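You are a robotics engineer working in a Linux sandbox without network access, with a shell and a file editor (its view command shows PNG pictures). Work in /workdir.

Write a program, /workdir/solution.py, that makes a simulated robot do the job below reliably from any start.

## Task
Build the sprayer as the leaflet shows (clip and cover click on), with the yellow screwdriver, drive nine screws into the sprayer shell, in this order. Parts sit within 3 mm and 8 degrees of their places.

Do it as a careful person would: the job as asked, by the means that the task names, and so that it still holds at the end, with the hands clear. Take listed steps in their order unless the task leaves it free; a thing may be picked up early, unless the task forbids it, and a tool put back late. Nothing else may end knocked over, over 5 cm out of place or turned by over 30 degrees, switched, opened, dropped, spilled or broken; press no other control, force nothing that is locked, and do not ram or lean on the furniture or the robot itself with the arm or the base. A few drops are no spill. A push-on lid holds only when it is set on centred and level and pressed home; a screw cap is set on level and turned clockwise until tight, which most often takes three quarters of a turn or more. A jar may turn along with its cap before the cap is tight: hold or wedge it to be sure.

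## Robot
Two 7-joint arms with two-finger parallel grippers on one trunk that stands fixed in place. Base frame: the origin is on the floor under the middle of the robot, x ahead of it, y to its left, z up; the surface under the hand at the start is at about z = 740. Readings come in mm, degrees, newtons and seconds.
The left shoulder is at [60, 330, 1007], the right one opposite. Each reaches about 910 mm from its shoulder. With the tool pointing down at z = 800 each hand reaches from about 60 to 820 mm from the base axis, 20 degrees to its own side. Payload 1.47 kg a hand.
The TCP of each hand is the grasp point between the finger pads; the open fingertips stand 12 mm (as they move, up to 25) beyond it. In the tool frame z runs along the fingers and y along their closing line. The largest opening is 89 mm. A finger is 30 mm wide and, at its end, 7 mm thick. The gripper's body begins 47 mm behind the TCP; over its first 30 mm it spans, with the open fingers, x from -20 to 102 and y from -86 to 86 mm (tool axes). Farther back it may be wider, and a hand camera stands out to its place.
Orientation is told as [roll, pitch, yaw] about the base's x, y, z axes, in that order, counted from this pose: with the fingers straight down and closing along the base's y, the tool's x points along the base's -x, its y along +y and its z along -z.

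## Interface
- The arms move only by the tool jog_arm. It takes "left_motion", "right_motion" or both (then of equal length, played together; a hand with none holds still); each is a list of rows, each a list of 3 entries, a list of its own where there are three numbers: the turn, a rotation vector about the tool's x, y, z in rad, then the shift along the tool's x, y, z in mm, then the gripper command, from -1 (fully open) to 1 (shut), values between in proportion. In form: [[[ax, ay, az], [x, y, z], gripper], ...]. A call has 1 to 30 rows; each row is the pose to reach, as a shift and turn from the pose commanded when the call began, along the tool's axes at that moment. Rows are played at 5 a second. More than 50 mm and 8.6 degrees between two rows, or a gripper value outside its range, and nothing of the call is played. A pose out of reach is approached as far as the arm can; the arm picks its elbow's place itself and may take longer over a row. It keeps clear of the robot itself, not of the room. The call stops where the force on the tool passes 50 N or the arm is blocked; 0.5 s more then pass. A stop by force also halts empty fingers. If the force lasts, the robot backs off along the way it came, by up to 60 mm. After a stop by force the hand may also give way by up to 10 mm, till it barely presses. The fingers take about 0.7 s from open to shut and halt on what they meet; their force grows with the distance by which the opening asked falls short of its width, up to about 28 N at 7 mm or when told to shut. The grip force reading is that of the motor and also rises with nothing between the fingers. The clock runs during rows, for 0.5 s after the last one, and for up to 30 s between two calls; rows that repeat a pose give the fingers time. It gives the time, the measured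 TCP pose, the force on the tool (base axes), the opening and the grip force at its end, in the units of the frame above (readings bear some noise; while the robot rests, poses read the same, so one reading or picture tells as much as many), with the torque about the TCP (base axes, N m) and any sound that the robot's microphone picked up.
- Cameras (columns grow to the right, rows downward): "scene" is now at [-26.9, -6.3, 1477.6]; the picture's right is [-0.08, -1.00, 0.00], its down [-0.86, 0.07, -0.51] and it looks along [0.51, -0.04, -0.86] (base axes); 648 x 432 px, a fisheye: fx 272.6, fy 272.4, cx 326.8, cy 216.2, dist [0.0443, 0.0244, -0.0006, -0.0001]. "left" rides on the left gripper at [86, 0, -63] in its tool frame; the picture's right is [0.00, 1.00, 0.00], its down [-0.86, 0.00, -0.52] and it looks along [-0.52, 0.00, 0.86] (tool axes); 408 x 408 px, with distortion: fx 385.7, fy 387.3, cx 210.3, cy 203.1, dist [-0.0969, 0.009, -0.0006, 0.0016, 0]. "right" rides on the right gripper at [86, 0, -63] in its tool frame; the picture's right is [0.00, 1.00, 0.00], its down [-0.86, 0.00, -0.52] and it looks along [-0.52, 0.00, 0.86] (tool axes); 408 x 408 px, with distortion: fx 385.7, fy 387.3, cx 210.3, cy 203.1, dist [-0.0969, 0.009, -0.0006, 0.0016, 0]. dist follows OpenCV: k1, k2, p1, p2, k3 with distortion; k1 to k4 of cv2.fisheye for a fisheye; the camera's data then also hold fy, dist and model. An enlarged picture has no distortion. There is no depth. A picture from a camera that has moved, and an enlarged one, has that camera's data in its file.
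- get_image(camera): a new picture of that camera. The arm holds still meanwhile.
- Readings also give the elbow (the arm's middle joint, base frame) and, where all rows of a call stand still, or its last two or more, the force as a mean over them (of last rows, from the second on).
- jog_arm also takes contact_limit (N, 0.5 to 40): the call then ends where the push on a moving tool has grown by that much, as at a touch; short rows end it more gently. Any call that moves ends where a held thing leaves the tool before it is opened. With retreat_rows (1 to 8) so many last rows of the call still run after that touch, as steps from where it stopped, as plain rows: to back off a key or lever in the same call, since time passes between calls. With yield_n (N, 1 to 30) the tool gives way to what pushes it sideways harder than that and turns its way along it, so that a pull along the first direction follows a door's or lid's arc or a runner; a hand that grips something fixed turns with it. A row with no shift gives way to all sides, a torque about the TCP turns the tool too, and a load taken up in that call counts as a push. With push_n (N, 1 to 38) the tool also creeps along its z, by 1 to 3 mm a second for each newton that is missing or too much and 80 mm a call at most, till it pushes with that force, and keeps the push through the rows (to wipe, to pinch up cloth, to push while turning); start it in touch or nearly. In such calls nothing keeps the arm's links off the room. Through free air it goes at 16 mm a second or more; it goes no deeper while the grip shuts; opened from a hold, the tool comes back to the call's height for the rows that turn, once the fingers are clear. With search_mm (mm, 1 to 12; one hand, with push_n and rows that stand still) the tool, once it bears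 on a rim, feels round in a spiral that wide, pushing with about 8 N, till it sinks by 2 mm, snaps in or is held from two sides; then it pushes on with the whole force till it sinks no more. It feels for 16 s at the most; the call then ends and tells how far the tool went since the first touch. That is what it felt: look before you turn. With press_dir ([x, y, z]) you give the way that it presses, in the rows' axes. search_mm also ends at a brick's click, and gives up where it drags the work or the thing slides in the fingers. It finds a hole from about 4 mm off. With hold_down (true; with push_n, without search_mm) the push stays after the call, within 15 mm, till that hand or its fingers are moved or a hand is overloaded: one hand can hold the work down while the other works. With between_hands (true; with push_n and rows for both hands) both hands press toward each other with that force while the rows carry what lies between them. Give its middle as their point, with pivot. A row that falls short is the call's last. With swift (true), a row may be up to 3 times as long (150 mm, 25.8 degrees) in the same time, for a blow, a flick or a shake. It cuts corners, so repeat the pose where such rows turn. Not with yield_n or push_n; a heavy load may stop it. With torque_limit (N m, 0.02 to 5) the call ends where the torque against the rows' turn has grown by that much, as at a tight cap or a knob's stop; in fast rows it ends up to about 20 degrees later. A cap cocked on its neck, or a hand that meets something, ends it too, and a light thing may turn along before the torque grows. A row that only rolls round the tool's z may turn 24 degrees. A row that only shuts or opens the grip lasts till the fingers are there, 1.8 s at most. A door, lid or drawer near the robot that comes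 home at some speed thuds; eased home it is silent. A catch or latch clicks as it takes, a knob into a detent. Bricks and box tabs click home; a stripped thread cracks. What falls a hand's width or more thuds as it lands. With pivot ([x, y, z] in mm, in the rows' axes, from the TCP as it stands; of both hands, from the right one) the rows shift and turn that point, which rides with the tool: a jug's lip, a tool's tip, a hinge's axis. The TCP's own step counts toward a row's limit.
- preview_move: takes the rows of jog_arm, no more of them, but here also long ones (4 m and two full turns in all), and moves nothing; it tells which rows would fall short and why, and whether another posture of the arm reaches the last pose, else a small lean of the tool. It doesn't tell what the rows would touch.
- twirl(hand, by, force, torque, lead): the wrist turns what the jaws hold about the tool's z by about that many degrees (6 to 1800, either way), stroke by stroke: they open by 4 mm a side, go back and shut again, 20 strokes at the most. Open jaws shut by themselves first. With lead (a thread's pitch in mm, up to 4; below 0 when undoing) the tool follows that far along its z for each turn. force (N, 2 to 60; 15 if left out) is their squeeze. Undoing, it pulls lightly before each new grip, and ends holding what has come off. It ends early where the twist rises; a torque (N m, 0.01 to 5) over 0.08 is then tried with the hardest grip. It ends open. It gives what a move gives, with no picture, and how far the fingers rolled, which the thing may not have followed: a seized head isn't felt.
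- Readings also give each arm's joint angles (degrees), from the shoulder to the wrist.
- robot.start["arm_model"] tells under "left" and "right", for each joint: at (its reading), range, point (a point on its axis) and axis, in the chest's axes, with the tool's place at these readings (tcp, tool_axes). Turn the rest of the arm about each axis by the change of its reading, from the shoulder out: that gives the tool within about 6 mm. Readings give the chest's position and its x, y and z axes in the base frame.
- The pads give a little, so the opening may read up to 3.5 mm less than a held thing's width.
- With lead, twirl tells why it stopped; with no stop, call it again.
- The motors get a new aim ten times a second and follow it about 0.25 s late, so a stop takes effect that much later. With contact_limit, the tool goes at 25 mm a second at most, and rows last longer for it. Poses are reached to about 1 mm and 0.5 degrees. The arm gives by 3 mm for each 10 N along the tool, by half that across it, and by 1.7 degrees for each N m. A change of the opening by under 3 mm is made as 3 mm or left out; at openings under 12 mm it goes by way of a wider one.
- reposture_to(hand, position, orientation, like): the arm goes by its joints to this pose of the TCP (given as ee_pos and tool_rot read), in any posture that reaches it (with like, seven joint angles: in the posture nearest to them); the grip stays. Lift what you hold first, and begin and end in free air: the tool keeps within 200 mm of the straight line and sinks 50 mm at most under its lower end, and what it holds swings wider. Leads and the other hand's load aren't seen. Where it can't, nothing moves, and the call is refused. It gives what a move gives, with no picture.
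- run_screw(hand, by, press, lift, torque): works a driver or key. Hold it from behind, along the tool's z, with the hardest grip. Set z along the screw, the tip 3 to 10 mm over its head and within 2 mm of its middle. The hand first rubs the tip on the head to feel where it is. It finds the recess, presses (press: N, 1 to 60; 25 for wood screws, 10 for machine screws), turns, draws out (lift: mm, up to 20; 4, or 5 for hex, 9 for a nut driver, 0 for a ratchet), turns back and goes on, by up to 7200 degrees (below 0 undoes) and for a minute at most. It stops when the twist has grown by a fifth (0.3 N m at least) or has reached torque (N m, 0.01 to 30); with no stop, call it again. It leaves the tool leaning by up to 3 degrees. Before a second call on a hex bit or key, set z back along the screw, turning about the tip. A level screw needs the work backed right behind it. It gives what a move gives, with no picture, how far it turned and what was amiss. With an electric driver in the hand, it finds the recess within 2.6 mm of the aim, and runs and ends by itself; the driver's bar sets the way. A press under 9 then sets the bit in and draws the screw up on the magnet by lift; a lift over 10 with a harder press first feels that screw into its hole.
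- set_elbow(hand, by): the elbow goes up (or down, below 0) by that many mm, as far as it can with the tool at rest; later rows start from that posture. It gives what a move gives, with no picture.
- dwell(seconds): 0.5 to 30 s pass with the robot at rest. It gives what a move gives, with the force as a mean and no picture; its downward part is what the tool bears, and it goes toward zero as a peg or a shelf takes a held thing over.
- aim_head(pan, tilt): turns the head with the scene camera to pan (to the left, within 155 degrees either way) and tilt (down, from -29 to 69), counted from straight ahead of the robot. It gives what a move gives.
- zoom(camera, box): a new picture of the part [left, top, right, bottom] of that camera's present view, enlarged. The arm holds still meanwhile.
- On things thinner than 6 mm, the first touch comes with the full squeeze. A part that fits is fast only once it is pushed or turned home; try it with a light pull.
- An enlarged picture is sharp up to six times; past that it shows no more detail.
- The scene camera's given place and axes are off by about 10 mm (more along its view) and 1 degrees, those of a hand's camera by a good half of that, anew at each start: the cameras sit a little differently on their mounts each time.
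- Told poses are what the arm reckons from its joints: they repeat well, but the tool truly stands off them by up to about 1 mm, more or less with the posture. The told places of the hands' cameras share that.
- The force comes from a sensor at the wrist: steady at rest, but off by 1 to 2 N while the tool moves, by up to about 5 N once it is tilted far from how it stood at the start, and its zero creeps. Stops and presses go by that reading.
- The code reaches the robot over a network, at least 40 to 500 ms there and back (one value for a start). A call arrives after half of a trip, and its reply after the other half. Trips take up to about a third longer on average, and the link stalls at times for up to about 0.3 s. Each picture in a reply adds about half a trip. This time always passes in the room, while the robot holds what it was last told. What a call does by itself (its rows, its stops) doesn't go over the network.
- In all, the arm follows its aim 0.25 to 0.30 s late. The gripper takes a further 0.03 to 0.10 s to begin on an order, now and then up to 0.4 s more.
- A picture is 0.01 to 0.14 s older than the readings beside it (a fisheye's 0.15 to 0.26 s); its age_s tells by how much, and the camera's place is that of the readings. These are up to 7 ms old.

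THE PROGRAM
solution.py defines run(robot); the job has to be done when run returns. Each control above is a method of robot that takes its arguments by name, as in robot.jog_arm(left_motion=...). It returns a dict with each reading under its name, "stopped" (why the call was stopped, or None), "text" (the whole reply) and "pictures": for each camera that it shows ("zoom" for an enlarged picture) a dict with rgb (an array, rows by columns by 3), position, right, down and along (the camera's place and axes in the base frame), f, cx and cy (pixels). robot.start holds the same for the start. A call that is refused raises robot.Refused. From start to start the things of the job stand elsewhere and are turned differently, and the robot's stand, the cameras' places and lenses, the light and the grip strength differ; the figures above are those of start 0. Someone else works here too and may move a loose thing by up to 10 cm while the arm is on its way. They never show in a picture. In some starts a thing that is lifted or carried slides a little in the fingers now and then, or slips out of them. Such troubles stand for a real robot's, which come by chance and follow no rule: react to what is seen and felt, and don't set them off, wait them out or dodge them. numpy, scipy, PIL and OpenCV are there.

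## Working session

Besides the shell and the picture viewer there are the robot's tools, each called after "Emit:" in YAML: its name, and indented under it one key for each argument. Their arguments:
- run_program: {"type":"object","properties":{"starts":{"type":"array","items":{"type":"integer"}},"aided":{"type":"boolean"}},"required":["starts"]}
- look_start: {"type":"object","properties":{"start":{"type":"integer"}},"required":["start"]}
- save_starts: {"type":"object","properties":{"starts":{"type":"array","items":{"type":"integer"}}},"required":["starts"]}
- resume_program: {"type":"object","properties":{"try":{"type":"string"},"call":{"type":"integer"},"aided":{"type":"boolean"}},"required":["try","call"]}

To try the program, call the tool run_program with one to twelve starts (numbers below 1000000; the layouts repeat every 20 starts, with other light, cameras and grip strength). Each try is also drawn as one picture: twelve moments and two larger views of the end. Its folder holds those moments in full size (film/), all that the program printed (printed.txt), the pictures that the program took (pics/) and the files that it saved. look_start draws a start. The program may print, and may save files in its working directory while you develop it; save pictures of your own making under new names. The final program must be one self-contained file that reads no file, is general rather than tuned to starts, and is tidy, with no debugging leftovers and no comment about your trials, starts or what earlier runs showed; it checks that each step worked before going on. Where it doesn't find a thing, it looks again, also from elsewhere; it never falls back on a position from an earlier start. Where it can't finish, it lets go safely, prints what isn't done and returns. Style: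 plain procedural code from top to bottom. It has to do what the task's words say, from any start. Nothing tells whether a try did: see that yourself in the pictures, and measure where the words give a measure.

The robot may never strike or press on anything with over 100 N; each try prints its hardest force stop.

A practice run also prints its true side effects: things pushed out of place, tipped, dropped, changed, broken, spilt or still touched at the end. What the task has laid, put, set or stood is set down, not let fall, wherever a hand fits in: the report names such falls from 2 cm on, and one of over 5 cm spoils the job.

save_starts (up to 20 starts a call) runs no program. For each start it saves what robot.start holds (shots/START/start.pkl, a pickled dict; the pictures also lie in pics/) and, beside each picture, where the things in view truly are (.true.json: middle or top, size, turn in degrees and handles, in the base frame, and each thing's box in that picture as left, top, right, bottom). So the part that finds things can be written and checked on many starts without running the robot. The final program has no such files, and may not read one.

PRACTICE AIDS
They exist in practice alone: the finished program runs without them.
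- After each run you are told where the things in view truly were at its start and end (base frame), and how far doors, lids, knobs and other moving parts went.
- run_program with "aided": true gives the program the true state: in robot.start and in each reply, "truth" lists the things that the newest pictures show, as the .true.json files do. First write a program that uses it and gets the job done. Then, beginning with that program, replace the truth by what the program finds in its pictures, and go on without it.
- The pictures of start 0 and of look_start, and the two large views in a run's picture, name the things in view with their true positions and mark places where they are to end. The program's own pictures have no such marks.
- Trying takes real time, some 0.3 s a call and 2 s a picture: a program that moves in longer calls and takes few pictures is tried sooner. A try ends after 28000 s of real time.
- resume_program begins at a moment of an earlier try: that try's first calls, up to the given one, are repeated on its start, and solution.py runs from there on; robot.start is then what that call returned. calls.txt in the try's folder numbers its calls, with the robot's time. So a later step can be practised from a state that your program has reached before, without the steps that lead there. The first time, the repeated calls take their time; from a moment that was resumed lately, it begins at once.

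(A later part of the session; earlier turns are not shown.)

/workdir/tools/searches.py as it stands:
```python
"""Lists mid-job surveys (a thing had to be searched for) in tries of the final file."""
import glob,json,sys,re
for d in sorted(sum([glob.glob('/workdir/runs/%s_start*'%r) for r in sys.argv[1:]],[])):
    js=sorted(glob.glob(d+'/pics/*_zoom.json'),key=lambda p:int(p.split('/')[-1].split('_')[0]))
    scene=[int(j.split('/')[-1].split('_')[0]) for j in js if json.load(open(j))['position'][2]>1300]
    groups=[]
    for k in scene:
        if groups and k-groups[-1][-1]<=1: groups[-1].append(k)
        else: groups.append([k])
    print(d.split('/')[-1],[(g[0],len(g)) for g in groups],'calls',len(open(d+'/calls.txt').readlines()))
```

Emit:
run_program:
  starts: [510,511,512,513,514,515,516,517,518,519]

```text
start 510: the program ran to its end; ended at 1279 s after 780 calls; force stops 0; side effects: none; picture: runs/067_start510/film.png
truly, at the start (base frame, mm): pump motor middle [634.0, 215.0, 760.0], turned -116.0 degrees; pump head middle [358.0, 58.0, 753.0], turned 98.0 degrees; green circuit board middle [596.0, 84.0, 763.0], turned -105.0 degrees; line filter middle [570.0, 232.0, 758.0], turned -116.0 degrees; brass jet middle [551.0, 164.0, 755.0], turned 75.0 degrees; blue lamp board middle [532.0, 98.0, 761.0], turned -105.0 degrees; red contact middle [511.0, 201.0, 762.0], turned -105.0 degrees; black contact middle [463.0, 214.0, 762.0], turned -105.0 degrees; sprayer cell middle [501.0, 262.0, 757.0], turned -105.0 degrees; teal micro switch middle [388.0, -37.0, 750.0], turned 52.0 degrees; orange motor clip middle [720.0, -74.0, 746.0], turned 24.0 degrees; sprayer cover middle [503.0, -456.0, 753.0], turned 109.0 degrees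; yellow screwdriver middle [428.0, -213.0, 757.0], turned -177.0 degrees; sprayer shell middle [553.0, -150.0, 771.0], turned -90.0 degrees; grey parts board middle [541.0, 170.0, 749.0], turned -105.0 degrees
truly, at the end (base frame, mm): pump motor middle [613.0, -73.0, 778.0], turned -78.0 degrees; pump head middle [613.0, -109.0, 778.0], turned -90.0 degrees; green circuit board middle [611.0, -148.0, 777.0], turned -90.0 degrees; line filter middle [613.0, -189.0, 778.0], turned -78.0 degrees; brass jet middle [613.0, -234.0, 778.0], turned -15.0 degrees; blue lamp board middle [612.0, -240.0, 781.0], turned -90.0 degrees; red contact middle [558.0, -75.0, 777.0], turned -90.0 degrees; black contact middle [487.0, -74.0, 777.0], turned -90.0 degrees; sprayer cell middle [522.0, -74.0, 780.0], turned -90.0 degrees; sprayer cover middle [553.0, -150.0, 791.0], turned -90.0 degrees; yellow screwdriver middle [428.0, -213.0, 757.0], turned -177.0 degrees; sprayer shell middle [553.0, -150.0, 771.0], turned -90.0 degrees

start 511: the program ran to its end; ended at 1402 s after 733 calls; force stops 0; side effects: none; picture: runs/067_start511/film.png
truly, at the start (base frame, mm): pump motor middle [519.0, 295.0, 760.0], turned -106.0 degrees; pump head middle [628.0, 152.0, 753.0], turned -36.0 degrees; green circuit board middle [505.0, 160.0, 763.0], turned -95.0 degrees; line filter middle [452.0, 301.0, 758.0], turned -106.0 degrees; brass jet middle [446.0, 230.0, 755.0], turned 86.0 degrees; blue lamp board middle [440.0, 161.0, 761.0], turned -95.0 degrees; red contact middle [400.0, 259.0, 762.0], turned -95.0 degrees; black contact middle [351.0, 263.0, 762.0], turned -95.0 degrees; sprayer cell middle [379.0, 317.0, 757.0], turned -95.0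 degrees; orange motor clip middle [365.0, 412.0, 746.0], turned -112.0 degrees; sprayer cover middle [540.0, -395.0, 753.0], turned 10.0 degrees; yellow screwdriver middle [484.0, -218.0, 757.0], turned -105.0 degrees; sprayer shell middle [503.0, -50.0, 771.0], turned -90.0 degrees; grey parts board middle [436.0, 234.0, 749.0], turned -95.0 degrees; leaflet middle [774.0, 88.0, 873.0], turned -93.0 degrees
truly, at the end (base frame, mm): pump motor middle [563.0, 27.0, 778.0], turned -69.0 degrees; pump head middle [563.0, -8.0, 778.0], turned -90.0 degrees; green circuit board middle [561.0, -47.0, 777.0], turned -90.0 degrees; line filter middle [563.0, -88.0, 778.0], turned -62.0 degrees; brass jet middle [564.0, -134.0, 778.0], turned 33.0 degrees; blue lamp board middle [563.0, -140.0, 781.0], turned -90.0 degrees; red contact middle [509.0, 26.0, 777.0], turned -90.0 degrees; black contact middle [437.0, 25.0, 777.0], turned -90.0 degrees; sprayer cell middle [474.0, 26.0, 780.0], turned -90.0 degrees; orange motor clip middle [563.0, 27.0, 784.0], turned -90.0 degrees; sprayer cover middle [503.0, -49.0, 791.0], turned -90.0 degrees; yellow screwdriver middle [483.0, -217.0, 757.0], turned -105.0 degrees; sprayer shell middle [503.0, -50.0, 771.0], turned -90.0 degrees; grey parts board middle [436.0, 234.0, 749.0], turned -95.0 degrees

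start 512: the program ran to its end; ended at 1082 s after 731 calls; force stops 0; side effects: none; picture: runs/067_start512/film.png
truly, at the start (base frame, mm): pump motor middle [545.0, 270.0, 760.0], turned -98.0 degrees; pump head middle [367.0, 337.0, 756.0], turned 50.0 degrees; green circuit board middle [537.0, 134.0, 763.0], turned -93.0 degrees; line filter middle [478.0, 273.0, 758.0], turned -98.0 degrees; brass jet middle [475.0, 202.0, 755.0], turned 87.0 degrees; blue lamp board middle [471.0, 133.0, 761.0], turned -93.0 degrees; red contact middle [428.0, 229.0, 762.0], turned -93.0 degrees; black contact middle [378.0, 232.0, 762.0], turned -93.0 degrees; sprayer cell middle [405.0, 287.0, 757.0], turned -93.0 degrees; teal micro switch middle [569.0, 213.0, 756.0], turned 112.0 degrees; orange motor clip middle [331.0, 18.0, 746.0], turned 43.0 degrees; sprayer cover middle [475.0, -418.0, 753.0], turned -104.0 degrees; yellow screwdriver middle [713.0, -312.0, 757.0], turned 129.0 degrees; sprayer shell middle [503.0, -100.0, 771.0], turned -90.0 degrees; grey parts board middle [465.0, 206.0, 749.0], turned -93.0 degrees
truly, at the end (base frame, mm): pump motor middle [563.0, -23.0, 778.0], turned -72.0 degrees; pump head middle [563.0, -59.0, 778.0], turned -90.0 degrees; green circuit board middle [561.0, -97.0, 777.0], turned -90.0 degrees; line filter middle [564.0, -139.0, 778.0], turned -73.0 degrees; brass jet middle [564.0, -184.0, 778.0], turned 20.0 degrees; blue lamp board middle [563.0, -190.0, 781.0], turned -90.0 degrees; red contact middle [509.0, -24.0, 777.0], turned -90.0 degrees; black contact middle [438.0, -25.0, 777.0], turned -90.0 degrees; sprayer cell middle [474.0, -25.0, 780.0], turned -90.0 degrees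; teal micro switch middle [525.0, -62.0, 780.0], turned -90.0 degrees; sprayer cover middle [503.0, -99.0, 791.0], turned -90.0 degrees; yellow screwdriver middle [711.0, -313.0, 757.0], turned 129.0 degrees; sprayer shell middle [503.0, -100.0, 771.0], turned -90.0 degrees

start 513: the program ran to its end; ended at 1057 s after 762 calls; force stops 0; side effects: none; picture: runs/067_start513/film.png
truly, at the start (base frame, mm): pump motor middle [483.0, 180.0, 760.0], turned -101.0 degrees; pump head middle [566.0, 97.0, 753.0], turned 60.0 degrees; green circuit board middle [481.0, 44.0, 763.0], turned -90.0 degrees; line filter middle [416.0, 181.0, 758.0], turned -101.0 degrees; brass jet middle [416.0, 110.0, 755.0], turned 90.0 degrees; blue lamp board middle [416.0, 41.0, 761.0], turned -90.0 degrees; red contact middle [368.0, 135.0, 762.0], turned -90.0 degrees; black contact middle [318.0, 135.0, 762.0], turned -90.0 degrees; sprayer cell middle [342.0, 191.0, 757.0], turned -90.0 degrees; orange motor clip middle [435.0, 322.0, 746.0], turned 27.0 degrees; sprayer cover middle [471.0, -460.0, 753.0], turned 170.0 degrees; yellow screwdriver middle [614.0, 2.0, 757.0], turned -170.0 degrees; sprayer shell middle [453.0, -150.0, 771.0], turned -90.0 degrees; grey parts board middle [406.0, 113.0, 749.0], turned -90.0 degrees; motor stock box middle [763.0, 360.0, 770.0], turned -88.0 degrees; motor stock box middle [758.0, 450.0, 770.0], turned -93.0 degrees
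truly, at the end (base frame, mm): pump motor middle [513.0, -73.0, 778.0], turned -72.0 degrees; pump head middle [513.0, -109.0, 778.0], turned -90.0 degrees; line filter middle [513.0, -189.0, 778.0], turned -73.0 degrees; brass jet middle [514.0, -233.0, 778.0], turned 7.0 degrees; sprayer cell middle [423.0, -74.0, 780.0], turned -90.0 degrees; orange motor clip middle [513.0, -73.0, 784.0], turned -90.0 degrees; sprayer cover middle [453.0, -149.0, 791.0], turned -90.0 degrees; yellow screwdriver middle [613.0, 4.0, 757.0], turned -169.0 degrees; sprayer shell middle [453.0, -150.0, 771.0], turned -90.0 degrees

start 514: the program ran to its end; ended at 1632 s after 885 calls; force stops 0; side effects: none; picture: runs/067_start514/film.png
truly, at the start (base frame, mm): pump motor middle [648.0, 293.0, 760.0], turned -100.0 degrees; pump head middle [401.0, 280.0, 753.0], turned 36.0 degrees; green circuit board middle [646.0, 157.0, 763.0], turned -90.0 degrees; line filter middle [581.0, 293.0, 758.0], turned -100.0 degrees; brass jet middle [581.0, 222.0, 755.0], turned 91.0 degrees; blue lamp board middle [581.0, 153.0, 761.0], turned -90.0 degrees; red contact middle [533.0, 247.0, 762.0], turned -90.0 degrees; black contact middle [483.0, 247.0, 762.0], turned -90.0 degrees; sprayer cell middle [507.0, 303.0, 757.0], turned -90.0 degrees; teal micro switch middle [560.0, 356.0, 743.0], turned -169.0 degrees; orange motor clip middle [712.0, 279.0, 746.0], turned -35.0 degrees; sprayer cover middle [528.0, -335.0, 753.0], turned -90.0 degrees; yellow screwdriver middle [375.0, 19.0, 757.0], turned 161.0 degrees; sprayer shell middle [603.0, -50.0, 771.0], turned -90.0 degrees; grey parts board middle [570.0, 225.0, 749.0], turned -90.0 degrees
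truly, at the end (base frame, mm): pump motor middle [663.0, 27.0, 778.0], turned -77.0 degrees; pump head middle [663.0, -8.0, 778.0], turned -90.0 degrees; green circuit board middle [660.0, -47.0, 777.0], turned -90.0 degrees; line filter middle [663.0, -88.0, 778.0], turned -78.0 degrees; brass jet middle [663.0, -134.0, 778.0], turned -13.0 degrees; blue lamp board middle [662.0, -140.0, 781.0], turned -90.0 degrees; red contact middle [610.0, 26.0, 777.0], turned -90.0 degrees; black contact middle [537.0, 26.0, 777.0], turned -90.0 degrees; sprayer cell middle [574.0, 26.0, 780.0], turned -90.0 degrees; teal micro switch middle [624.0, -12.0, 780.0], turned 90.0 degrees; orange motor clip middle [663.0, 27.0, 784.0], turned -90.0 degrees; sprayer cover middle [603.0, -50.0, 791.0], turned -90.0 degrees; yellow screwdriver middle [375.0, 18.0, 757.0], turned 161.0 degrees; sprayer shell middle [603.0, -50.0, 771.0], turned -90.0 degrees

start 515: the program ran to its end; ended at 1090 s after 770 calls; force stops 0; side effects: none; picture: runs/067_start515/film.png
truly, at the start (base frame, mm): pump motor middle [453.0, 230.0, 760.0], turned -84.0 degrees; pump head middle [586.0, 72.0, 753.0], turned 42.0 degrees; green circuit board middle [491.0, 100.0, 763.0], turned -73.0 degrees; line filter middle [389.0, 211.0, 758.0], turned -84.0 degrees; brass jet middle [410.0, 143.0, 755.0], turned 107.0 degrees; blue lamp board middle [430.0, 77.0, 761.0], turned -73.0 degrees; red contact middle [356.0, 153.0, 762.0], turned -73.0 degrees; sprayer cell middle [315.0, 199.0, 757.0], turned -73.0 degrees; orange motor clip middle [621.0, 129.0, 746.0], turned 57.0 degrees; sprayer cover middle [477.0, -475.0, 753.0], turned -149.0 degrees; yellow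 screwdriver middle [621.0, -124.0, 757.0], turned 7.0 degrees; sprayer shell middle [453.0, -150.0, 771.0], turned -90.0 degrees; grey parts board middle [399.0, 143.0, 749.0], turned -73.0 degrees; leaflet middle [769.0, 2.0, 873.0], turned -92.0 degrees
truly, at the end (base frame, mm): pump motor middle [512.0, -73.0, 778.0], turned -67.0 degrees; pump head middle [513.0, -108.0, 778.0], turned -89.0 degrees; green circuit board middle [510.0, -147.0, 777.0], turned -90.0 degrees; line filter middle [514.0, -188.0, 778.0], turned -67.0 degrees; brass jet middle [513.0, -233.0, 778.0], turned 20.0 degrees; blue lamp board middle [513.0, -240.0, 781.0], turned -90.0 degrees; red contact middle [458.0, -74.0, 777.0], turned -90.0 degrees; sprayer cell middle [423.0, -74.0, 780.0], turned -90.0 degrees; orange motor clip middle [513.0, -73.0, 784.0], turned -89.0 degrees; sprayer cover middle [453.0, -149.0, 791.0], turned -90.0 degrees; yellow screwdriver middle [621.0, -122.0, 757.0], turned 7.0 degrees; sprayer shell middle [453.0, -149.0, 771.0], turned -90.0 degrees

start 516: the program ran to its end; ended at 1120 s after 724 calls; force stops 0; side effects: none; picture: runs/067_start516/film.png
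truly, at the start (base frame, mm): pump motor middle [548.0, 235.0, 760.0], turned -108.0 degrees; pump head middle [658.0, -116.0, 753.0], turned -66.0 degrees; green circuit board middle [531.0, 100.0, 763.0], turned -96.0 degrees; line filter middle [482.0, 242.0, 758.0], turned -108.0 degrees; brass jet middle [474.0, 172.0, 755.0], turned 84.0 degrees; blue lamp board middle [466.0, 103.0, 761.0], turned -96.0 degrees; red contact middle [429.0, 202.0, 762.0], turned -96.0 degrees; black contact middle [379.0, 207.0, 762.0], turned -96.0 degrees; sprayer cell middle [409.0, 260.0, 757.0], turned -96.0 degrees; teal micro switch middle [626.0, 180.0, 750.0], turned 165.0 degrees; orange motor clip middle [591.0, 240.0, 750.0], turned -6.0 degrees; sprayer cover middle [562.0, -489.0, 753.0], turned 35.0 degrees; yellow screwdriver middle [435.0, -276.0, 757.0], turned -52.0 degrees; sprayer shell middle [503.0, -100.0, 771.0], turned -90.0 degrees; grey parts board middle [464.0, 176.0, 749.0], turned -96.0 degrees
truly, at the end (base frame, mm): pump motor middle [562.0, -23.0, 778.0], turned -74.0 degrees; green circuit board middle [560.0, -98.0, 777.0], turned -90.0 degrees; line filter middle [563.0, -139.0, 778.0], turned -74.0 degrees; brass jet middle [563.0, -184.0, 778.0], turned 8.0 degrees; blue lamp board middle [562.0, -190.0, 781.0], turned -90.0 degrees; red contact middle [509.0, -25.0, 777.0], turned -90.0 degrees; black contact middle [437.0, -25.0, 777.0], turned -90.0 degrees; sprayer cell middle [474.0, -24.0, 780.0], turned -90.0 degrees; teal micro switch middle [524.0, -63.0, 780.0], turned -90.0 degrees; orange motor clip middle [563.0, -23.0, 784.0], turned -90.0 degrees; sprayer cover middle [503.0, -100.0, 791.0], turned -90.0 degrees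; yellow screwdriver middle [434.0, -275.0, 757.0], turned -52.0 degrees; sprayer shell middle [503.0, -100.0, 771.0], turned -90.0 degrees

start 517: the program ran to its end; ended at 1240 s after 794 calls; force stops 0; side effects: none; picture: runs/067_start517/film.png
truly, at the start (base frame, mm): pump motor middle [477.0, 293.0, 760.0], turned -103.0 degrees; pump head middle [276.0, -39.0, 753.0], turned -67.0 degrees; green circuit board middle [469.0, 157.0, 763.0], turned -92.0 degrees; line filter middle [410.0, 295.0, 758.0], turned -103.0 degrees; brass jet middle [407.0, 224.0, 755.0], turned 89.0 degrees; blue lamp board middle [404.0, 156.0, 761.0], turned -92.0 degrees; red contact middle [360.0, 251.0, 762.0], turned -92.0 degrees; sprayer cell middle [336.0, 308.0, 757.0], turned -92.0 degrees; teal micro switch middle [445.0, 231.0, 756.0], turned 105.0 degrees; orange motor clip middle [568.0, 369.0, 746.0], turned 24.0 degrees; sprayer cover middle [378.0, -438.0, 753.0], turned -11.0 degrees; yellow screwdriver middle [589.0, -342.0, 757.0], turned -17.0 degrees; sprayer shell middle [453.0, -50.0, 771.0], turned -90.0 degrees; grey parts board middle [397.0, 228.0, 749.0], turned -92.0 degrees; leaflet middle [736.0, 33.0, 873.0], turned -88.0 degrees
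truly, at the end (base frame, mm): pump motor middle [513.0, 27.0, 778.0], turned -78.0 degrees; green circuit board middle [511.0, -48.0, 777.0], turned -90.0 degrees; line filter middle [513.0, -89.0, 778.0], turned -2.0 degrees; brass jet middle [513.0, -134.0, 778.0], turned -27.0 degrees; blue lamp board middle [513.0, -140.0, 781.0], turned -90.0 degrees; red contact middle [459.0, 25.0, 777.0], turned -90.0 degrees; sprayer cell middle [423.0, 25.0, 780.0], turned -90.0 degrees; teal micro switch middle [475.0, -13.0, 780.0], turned -90.0 degrees; orange motor clip middle [513.0, 27.0, 784.0], turned -90.0 degrees; sprayer cover middle [453.0, -50.0, 791.0], turned -90.0 degrees; yellow screwdriver middle [590.0, -342.0, 757.0], turned -17.0 degrees; sprayer shell middle [453.0, -50.0, 771.0], turned -90.0 degrees; grey parts board middle [396.0, 228.0, 749.0], turned -92.0 degrees

start 518: the program ran to its end; ended at 1392 s after 667 calls; force stops 0; side effects: none; picture: runs/067_start518/film.png
truly, at the start (base frame, mm): pump motor middle [617.0, 243.0, 760.0], turned -93.0 degrees; pump head middle [747.0, -12.0, 753.0], turned 107.0 degrees; green circuit board middle [632.0, 108.0, 763.0], turned -83.0 degrees; line filter middle [551.0, 235.0, 758.0], turned -93.0 degrees; brass jet middle [560.0, 165.0, 755.0], turned 98.0 degrees; blue lamp board middle [568.0, 96.0, 761.0], turned -83.0 degrees; red contact middle [509.0, 183.0, 762.0], turned -83.0 degrees; black contact middle [459.0, 177.0, 762.0], turned -83.0 degrees; sprayer cell middle [476.0, 236.0, 757.0], turned -83.0 degrees; teal micro switch middle [563.0, 303.0, 750.0], turned 177.0 degrees; orange motor clip middle [805.0, 5.0, 746.0], turned -161.0 degrees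; sprayer cover middle [496.0, -409.0, 753.0], turned -89.0 degrees; yellow screwdriver middle [656.0, -373.0, 757.0], turned -2.0 degrees; sprayer shell middle [603.0, -100.0, 771.0], turned -90.0 degrees; grey parts board middle [549.0, 166.0, 749.0], turned -83.0 degrees
truly, at the end (base frame, mm): pump motor middle [663.0, -23.0, 778.0], turned -61.0 degrees; pump head middle [663.0, -58.0, 778.0], turned -90.0 degrees; green circuit board middle [662.0, -97.0, 777.0], turned -90.0 degrees; line filter middle [664.0, -138.0, 778.0], turned -1.0 degrees; brass jet middle [664.0, -183.0, 778.0], turned 1.0 degrees; blue lamp board middle [374.0, -84.0, 741.0], turned 10.0 degrees; red contact middle [512.0, 183.0, 762.0], turned -82.0 degrees; black contact middle [463.0, 177.0, 762.0], turned -82.0 degrees; sprayer cell middle [479.0, 235.0, 757.0], turned -82.0 degrees; teal micro switch middle [563.0, 303.0, 750.0], turned 177.0 degrees; orange motor clip middle [663.0, -23.0, 784.0], turned -90.0 degrees; sprayer cover middle [496.0, -409.0, 753.0], turned -89.0 degrees; yellow screwdriver middle [656.0, -373.0, 757.0], turned -2.0 degrees; sprayer shell middle [604.0, -99.0, 771.0], turned -90.0 degrees
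Stopped: the fingers missed the lamp. Not done: lamp, black, red, cell, switch, cover, screws.

start 519: the program ran to its end; ended at 1465 s after 873 calls; force stops 0; side effects: none; picture: runs/067_start519/film.png
truly, at the start (base frame, mm): pump motor middle [610.0, 285.0, 760.0], turned -92.0 degrees; pump head middle [780.0, 76.0, 753.0], turned 72.0 degrees; green circuit board middle [629.0, 150.0, 763.0], turned -81.0 degrees; line filter middle [544.0, 275.0, 758.0], turned -92.0 degrees; brass jet middle [555.0, 205.0, 755.0], turned 100.0 degrees; blue lamp board middle [566.0, 136.0, 761.0], turned -81.0 degrees; red contact middle [504.0, 222.0, 762.0], turned -81.0 degrees; black contact middle [454.0, 214.0, 762.0], turned -81.0 degrees; sprayer cell middle [469.0, 273.0, 757.0], turned -81.0 degrees; teal micro switch middle [678.0, 51.0, 743.0], turned 8.0 degrees; orange motor clip middle [420.0, -31.0, 746.0], turned -33.0 degrees; sprayer cover middle [553.0, -383.0, 753.0], turned 89.0 degrees; yellow screwdriver middle [432.0, -108.0, 760.0], turned 84.0 degrees; sprayer shell middle [603.0, -100.0, 771.0], turned -90.0 degrees; grey parts board middle [544.0, 206.0, 749.0], turned -81.0 degrees
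truly, at the end (base frame, mm): pump motor middle [663.0, -24.0, 778.0], turned -72.0 degrees; pump head middle [662.0, -59.0, 778.0], turned -90.0 degrees; green circuit board middle [661.0, -98.0, 777.0], turned -90.0 degrees; line filter middle [663.0, -139.0, 778.0], turned -73.0 degrees; brass jet middle [663.0, -184.0, 778.0], turned 16.0 degrees; blue lamp board middle [662.0, -190.0, 781.0], turned -90.0 degrees; red contact middle [608.0, -25.0, 777.0], turned -90.0 degrees; black contact middle [537.0, -25.0, 777.0], turned -90.0 degrees; sprayer cell middle [573.0, -25.0, 780.0], turned -90.0 degrees; teal micro switch middle [624.0, -63.0, 780.0], turned -90.0 degrees; sprayer cover middle [603.0, -99.0, 791.0], turned -90.0 degrees; yellow screwdriver middle [433.0, -108.0, 760.0], turned 83.0 degrees; sprayer shell middle [603.0, -100.0, 771.0], turned -90.0 degrees
```

```bash
cd /workdir; cat runs/067_start5*/printed.txt; python tools/searches.py 067; sed -n 330,480p runs/067_start518/calls.txt | cut -c1-200
```

```text
Stopped: the fingers missed the lamp. Not done: lamp, black, red, cell, switch, cover, screws.
067_start510 [(8, 11), (97, 6), (104, 4)] calls 779
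067_start511 [(6, 8), (15, 3), (96, 3), (100, 7)] calls 733
067_start512 [(6, 11), (89, 10)] calls 731
067_start513 [(7, 11), (91, 8), (100, 2)] calls 762
067_start514 [(6, 8), (15, 3), (97, 5), (103, 5), (224, 10)] calls 885
067_start515 [(7, 11), (92, 4), (97, 6)] calls 770
067_start516 [(6, 11), (94, 9), (104, 1)] calls 724
067_start517 [(8, 11), (94, 8), (103, 2)] calls 794
067_start518 [(6, 11), (99, 10), (488, 10), (544, 10), (598, 10)] calls 667
067_start519 [(6, 11), (97, 3), (101, 7)] calls 873
330 587.8 s jog_arm
331 589.4 s jog_arm
332 589.7 s zoom
333 590.1 s zoom
334 595.4 s jog_arm
335 596.9 s jog_arm
336 597.2 s zoom
337 597.7 s zoom
338 599.6 s zoom
339 600.8 s jog_arm
340 601.9 s jog_arm
341 603.9 s jog_arm
342 605.0 s jog_arm
343 606.2 s jog_arm
344 607.6 s jog_arm
345 609.3 s jog_arm
346 609.8 s zoom
347 610.2 s zoom
348 614.3 s jog_arm
349 614.6 s zoom
350 615.0 s zoom
351 620.9 s jog_arm
352 622.7 s jog_arm
353 627.0 s jog_arm
354 627.3 s zoom
355 631.9 s jog_arm
356 632.2 s zoom
357 638.6 s jog_arm
358 639.8 s jog_arm
359 645.6 s jog_arm
360 647.0 s jog_arm
361 647.3 s zoom
362 649.3 s jog_arm
363 651.0 s jog_arm
364 652.2 s jog_arm
365 652.5 s zoom
366 654.0 s jog_arm
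367 656.5 s jog_arm
368 656.9 s preview_move
369 660.9 s jog_arm
370 661.3 s zoom
371 661.7 s zoom
372 666.0 s jog_arm
373 666.4 s preview_move
374 672.0 s jog_arm
375 673.5 s jog_arm
376 673.8 s zoom
377 674.3 s zoom
378 679.8 s jog_arm
379 681.3 s jog_arm
380 681.6 s zoom
381 682.0 s zoom
382 684.1 s zoom
383 685.5 s jog_arm
384 687.5 s jog_arm
385 688.6 s jog_arm
386 689.8 s jog_arm
387 692.1 s jog_arm
388 694.0 s jog_arm
389 694.3 s zoom
390 694.8 s zoom
391 698.8 s jog_arm
392 699.2 s zoom
393 699.6 s zoom
394 704.4 s jog_arm
395 707.5 s jog_arm
396 707.8 s zoom
397 711.7 s jog_arm
398 712.0 s zoom
399 715.1 s reposture_to
400 718.3 s jog_arm
401 719.5 s jog_arm
402 724.8 s jog_arm
403 725.1 s zoom
404 727.1 s jog_arm
405 729.0 s jog_arm
406 730.2 s jog_arm
407 730.5 s zoom
408 732.0 s jog_arm
409 735.5 s jog_arm
410 735.8 s zoom
411 737.0 s jog_arm
412 739.1 s jog_arm
413 740.1 s jog_arm
414 741.3 s jog_arm
415 742.8 s jog_arm
416 745.9 s jog_arm
417 746.3 s zoom
418 746.7 s zoom
419 750.7 s jog_arm
420 751.0 s zoom
421 751.5 s zoom
422 755.6 s jog_arm
423 759.2 s jog_arm
424 759.5 s zoom
425 763.3 s jog_arm
426 763.6 s zoom
427 769.7 s jog_arm
428 770.9 s jog_arm
429 775.0 s jog_arm
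430 775.3 s zoom
431 776.7 s jog_arm
432 777.7 s jog_arm
433 779.4 s jog_arm
434 780.7 s jog_arm
435 781.0 s zoom
436 782.4 s jog_arm
437 783.5 s jog_arm
438 784.8 s jog_arm
439 786.0 s jog_arm
440 790.9 s jog_arm
441 791.2 s zoom
442 791.7 s zoom
443 792.2 s zoom
444 792.7 s zoom
445 793.2 s zoom
446 793.7 s zoom
447 794.1 s zoom
448 794.7 s zoom
449 795.1 s zoom
450 795.6 s zoom
451 800.4 s jog_arm
452 800.7 s zoom
453 805.4 s jog_arm
454 805.9 s zoom
455 809.2 s jog_arm
456 809.5 s zoom
457 813.4 s jog_arm
458 813.7 s zoom
459 829.9 s jog_arm
460 832.3 s jog_arm
461 832.6 s zoom
462 833.9 s jog_arm
463 835.9 s jog_arm
464 837.6 s jog_arm
465 838.9 s jog_arm
466 839.9 s jog_arm
467 841.0 s jog_arm
468 843.1 s reposture_to
469 848.1 s jog_arm
470 849.9 s jog_arm
471 853.4 s jog_arm
472 853.8 s zoom
473 857.6 s jog_arm
474 857.9 s zoom
475 873.5 s jog_arm
476 873.8 s zoom
477 877.6 s jog_arm
478 877.9 s zoom
479 892.6 s jog_arm
480 895.2 s jog_arm
```

```bash
cd /workdir; python tools/wells.py 067; ls runs/067_start518/pics | tail -150 | tr '\n' ' '
```

```text
488_zoom.json 488_zoom.png 489_zoom.json 489_zoom.png 490_zoom.json 490_zoom.png 491_zoom.json 491_zoom.png 492_zoom.json 492_zoom.png 493_zoom.json 493_zoom.png 494_zoom.json 494_zoom.png 495_zoom.json 495_zoom.png 496_zoom.json 496_zoom.png 497_zoom.json 497_zoom.png 500_zoom.json 500_zoom.png 502_zoom.json 502_zoom.png 504_zoom.json 504_zoom.png 506_zoom.json 506_zoom.png 509_zoom.json 509_zoom.png 521_zoom.json 521_zoom.png 523_zoom.json 523_zoom.png 525_zoom.json 525_zoom.png 527_zoom.json 527_zoom.png 531_zoom.json 531_zoom.png 535_zoom.json 535_zoom.png 544_zoom.json 544_zoom.png 545_zoom.json 545_zoom.png 546_zoom.json 546_zoom.png 547_zoom.json 547_zoom.png 548_zoom.json 548_zoom.png 549_zoom.json 549_zoom.png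 550_zoom.json 550_zoom.png 551_zoom.json 551_zoom.png 552_zoom.json 552_zoom.png 553_zoom.json 553_zoom.png 555_zoom.json 555_zoom.png 557_zoom.json 557_zoom.png 560_zoom.json 560_zoom.png 562_zoom.json 562_zoom.png 565_zoom.json 565_zoom.png 576_zoom.json 576_zoom.png 578_zoom.json 578_zoom.png 581_zoom.json 581_zoom.png 583_zoom.json 583_zoom.png 587_zoom.json 587_zoom.png 591_zoom.json 591_zoom.png 598_zoom.json 598_zoom.png 599_zoom.json 599_zoom.png 600_zoom.json 600_zoom.png 601_zoom.json 601_zoom.png 602_zoom.json 602_zoom.png 603_zoom.json 603_zoom.png 604_zoom.json 604_zoom.png 605_zoom.json 605_zoom.png 606_zoom.json 606_zoom.png 607_zoom.json 607_zoom.png 610_zoom.json 610_zoom.png 612_zoom.json 612_zoom.png 614_zoom.json 614_zoom.png 616_zoom.json 616_zoom.png 620_zoom.json 620_zoom.png 630_zoom.json 630_zoom.png 633_zoom.json 633_zoom.png 636_zoom.json 636_zoom.png 644_zoom.json 644_zoom.png 646_zoom.json 646_zoom.png 651_zoom.json 651_zoom.png 660_zoom.json 660_zoom.png 663_zoom.json 663_zoom.png 667_zoom.json 667_zoom.png 679_zoom.json 679_zoom.png 682_zoom.json 682_zoom.png 686_zoom.json 686_zoom.png 694_zoom.json 694_zoom.png 697_zoom.json 697_zoom.png 701_zoom.json 701_zoom.png 709_zoom.json 709_zoom.png 712_zoom.json 712_zoom.png 718_zoom.json 718_zoom.png 
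```

View /tmp/m.png

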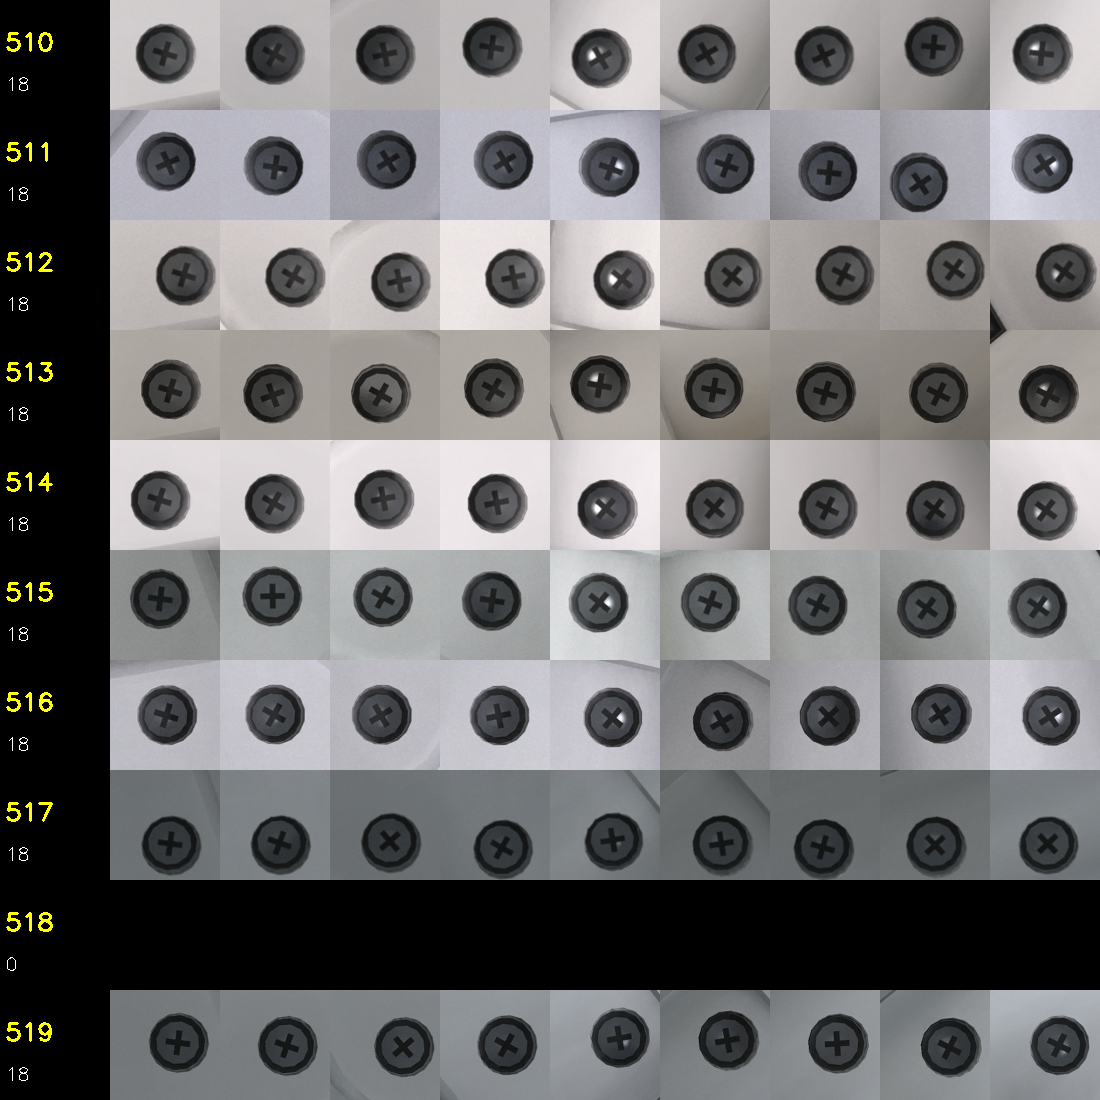

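```bash
cd /workdir; cat tools/pick.py tools/strip.py; cat /tmp/main2.py; cat src/dev.py; ls runs/067_start518/pics | grep png | tr '\n' ' ' | sed 's/_zoom.png//g'
```

```text
"""pick.py RUNDIR size cols n n n ...: given pictures -> /tmp/m.png"""
import sys,cv2,numpy as np,glob
d,size,cols=sys.argv[1],int(sys.argv[2]),int(sys.argv[3]); ims=[]
for k in sys.argv[4:]:
    f=glob.glob('/workdir/runs/%s/pics/%03d_*.png'%(d,int(k)))[0]
    im=cv2.resize(cv2.imread(f),(size,size),interpolation=cv2.INTER_AREA)
    cv2.putText(im,k,(2,14),0,0.5,(0,255,255),1,cv2.LINE_AA); ims.append(im)
while len(ims)%cols: ims.append(ims[0]*0)
cv2.imwrite('/tmp/m.png',np.vstack([np.hstack(ims[k:k+cols]) for k in range(0,len(ims),cols)]))
"""strip.py RUNDIR from to [size cols]: hand-camera pictures in a range of numbers -> /tmp/m.png"""
import glob,json,sys,cv2,numpy as np
args=sys.argv[1:]; ims=[]; size,cols=130,12
while args:
    d,a,b=args[:3]; args=args[3:]
    js=sorted(glob.glob('/workdir/runs/'+d+'/pics/*_zoom.json'),key=lambda p:int(p.split('/')[-1].split('_')[0]))
    for j in js:
        k=int(j.split('/')[-1].split('_')[0])
        if int(a)<=k<=int(b) and json.load(open(j))['position'][2]<1300:
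            im=cv2.resize(cv2.imread(j.replace('.json','.png')),(size,size),interpolation=cv2.INTER_AREA)
            cv2.putText(im,d.split('start')[1]+':'+str(k),(2,12),0,0.42,(0,255,255),1,cv2.LINE_AA); ims.append(im)
    while len(ims)%cols: ims.append(ims[0]*0)
cv2.imwrite('/tmp/m.png',np.vstack([np.hstack(ims[k:k+cols]) for k in range(0,len(ims),cols)]))
def run(robot):
    if robot.start["t"] > 800:
        job(robot, '/workdir/runs/064_start502/cp_screws.pkl', fix=lambda: None)
    else:
        def fix():
            state["things"].pop("clip"); state["lost"]["clip"] = np.array([489., 74, 800])
        job(robot, '/workdir/runs/064_start509/cp_clip.pkl', until="clip", fix=fix)


import pickle, time
LOG = []
OUT = open('out.txt', 'w', buffering=1)
NAMES={'motor':'pump motor','head':'pump head','clip':'orange motor clip','filter':'line filter','green':'green circuit board','jet':'brass jet','lamp':'blue lamp board','black':'black contact','red':'red contact','cell':'sprayer cell','switch':'teal micro switch','driver':'yellow screwdriver','cover':'sprayer cover','shell':'sprayer shell'}
def say(*a):
    print(*[np.round(x, 2).tolist() if isinstance(x, (np.ndarray, float, np.floating)) else x for x in a], file=OUT)
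def keep(view, tag):
    for t in state["reply"].get('truth') or []: TRUTH[t['name']] = t
    view['tag'] = tag; LOG.append(view); return view
def dump():
    pickle.dump(LOG, open('log.pkl', 'wb'))
def keep_state():
    LOG.append({'tag': 'state', 'state': {k: v for k, v in state.items() if k not in ('robot', 'grasps')}})
TRUTH = {}
def truth_of(name):
    t = TRUTH.get(NAMES.get(name))
    return ("TRUE", t.get("centre"), t.get("yaw"), t.get("tilt")) if t else ""
def ypr_(p): return Rotation.from_matrix(p[:3,:3]).as_euler('ZYX',degrees=True)
COUNT, KEYS = [0], set()
CHAOS = {"calls": 0}
import traceback
def checkpoint(tag):
    say("CHECKPOINT", tag, COUNT[0], state["reply"]["t"])
    say("=====", tag, state["reply"]["t"], time.process_time())
    pickle.dump({k: v for k, v in state.items() if k not in ('robot', 'grasps')}, open('cp_%s.pkl' % tag, 'wb'))
def restore(robot, path):
    state.update(pickle.load(open(path, 'rb')), robot=robot, grasps={})
whole = run
def sync(robot):
    state["reply"] = robot.start
    for hand in HANDS:
        state[hand].update(aim=tool(hand), grip=float(np.clip(1 - reading(hand, "gripper_width") / 44.4, -1, 1)), load=None)
    if "first survey" in state:
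        tall = state["tall"]; behind = map_cells()[..., 0] - state["things"]["nest"][0, 3] - SIGN
        state["tall"] = np.maximum(tall, TABLE + (behind > 0) * np.minimum(70 + 3 * behind, 350)).astype(np.float32)
def job(robot, resume=None, until=None, fix=None):
    try:
        if not resume:
            return whole(robot)
        restore(robot, resume)
        if fix: sync(robot); fix()
        try:
            for name in ["shell", *SEATS, "screws"]:
                if name in state["done"] or name == "shell" and state["done"]: continue
                checkpoint(name)
                take_step(name)
                state["done"].append(name)
                if name == until: break
        except Trouble as trouble:
            say("FAILED", trouble)
        persist(recover)
        say("DONE", state["done"][-1:], state["reply"]["t"], time.process_time())
    finally:
        keep_state(); dump()
000_left.png 000_right.png 000_scene.png 005_scene.png 006 007 008 009 010 011 012 013 014 015 016 019 021 022 023 025 026 028 029 031 033 034 035 037 038 039 041 043 044 045 046 050 051 052 053 059 060 061 062 064 065 067 068 072 073 074 075 078 079 080 081 084 085 086 087 090 091 092 093 099 100 101 102 103 104 105 106 107 108 111 116 119 124 127 136 137 139 140 147 149 153 157 161 169 171 176 182 185 199 200 206 207 212 213 214 220 226 231 236 245 246 248 249 253 255 260 265 268 273 274 280 281 284 286 287 295 297 301 305 308 314 315 318 319 329 330 333 334 336 337 338 339 341 342 343 344 348 350 355 359 362 365 366 374 375 378 379 380 388 389 392 393 397 399 405 409 414 415 420 421 425 426 427 434 435 437 438 441 443 449 453 456 463 464 466 467 471 473 477 482 488 489 490 491 492 493 494 495 496 497 500 502 504 506 509 521 523 525 527 531 535 544 545 546 547 548 549 550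 551 552 553 555 557 560 562 565 576 578 581 583 587 591 598 599 600 601 602 603 604 605 606 607 610 612 614 616 620 630 633 636 644 646 651 660 663 667 679 682 686 694 697 701 709 712 718 
```

```bash
cd /workdir; python tools/strip.py 067_start518 397 720
```

```text
(no output)
```

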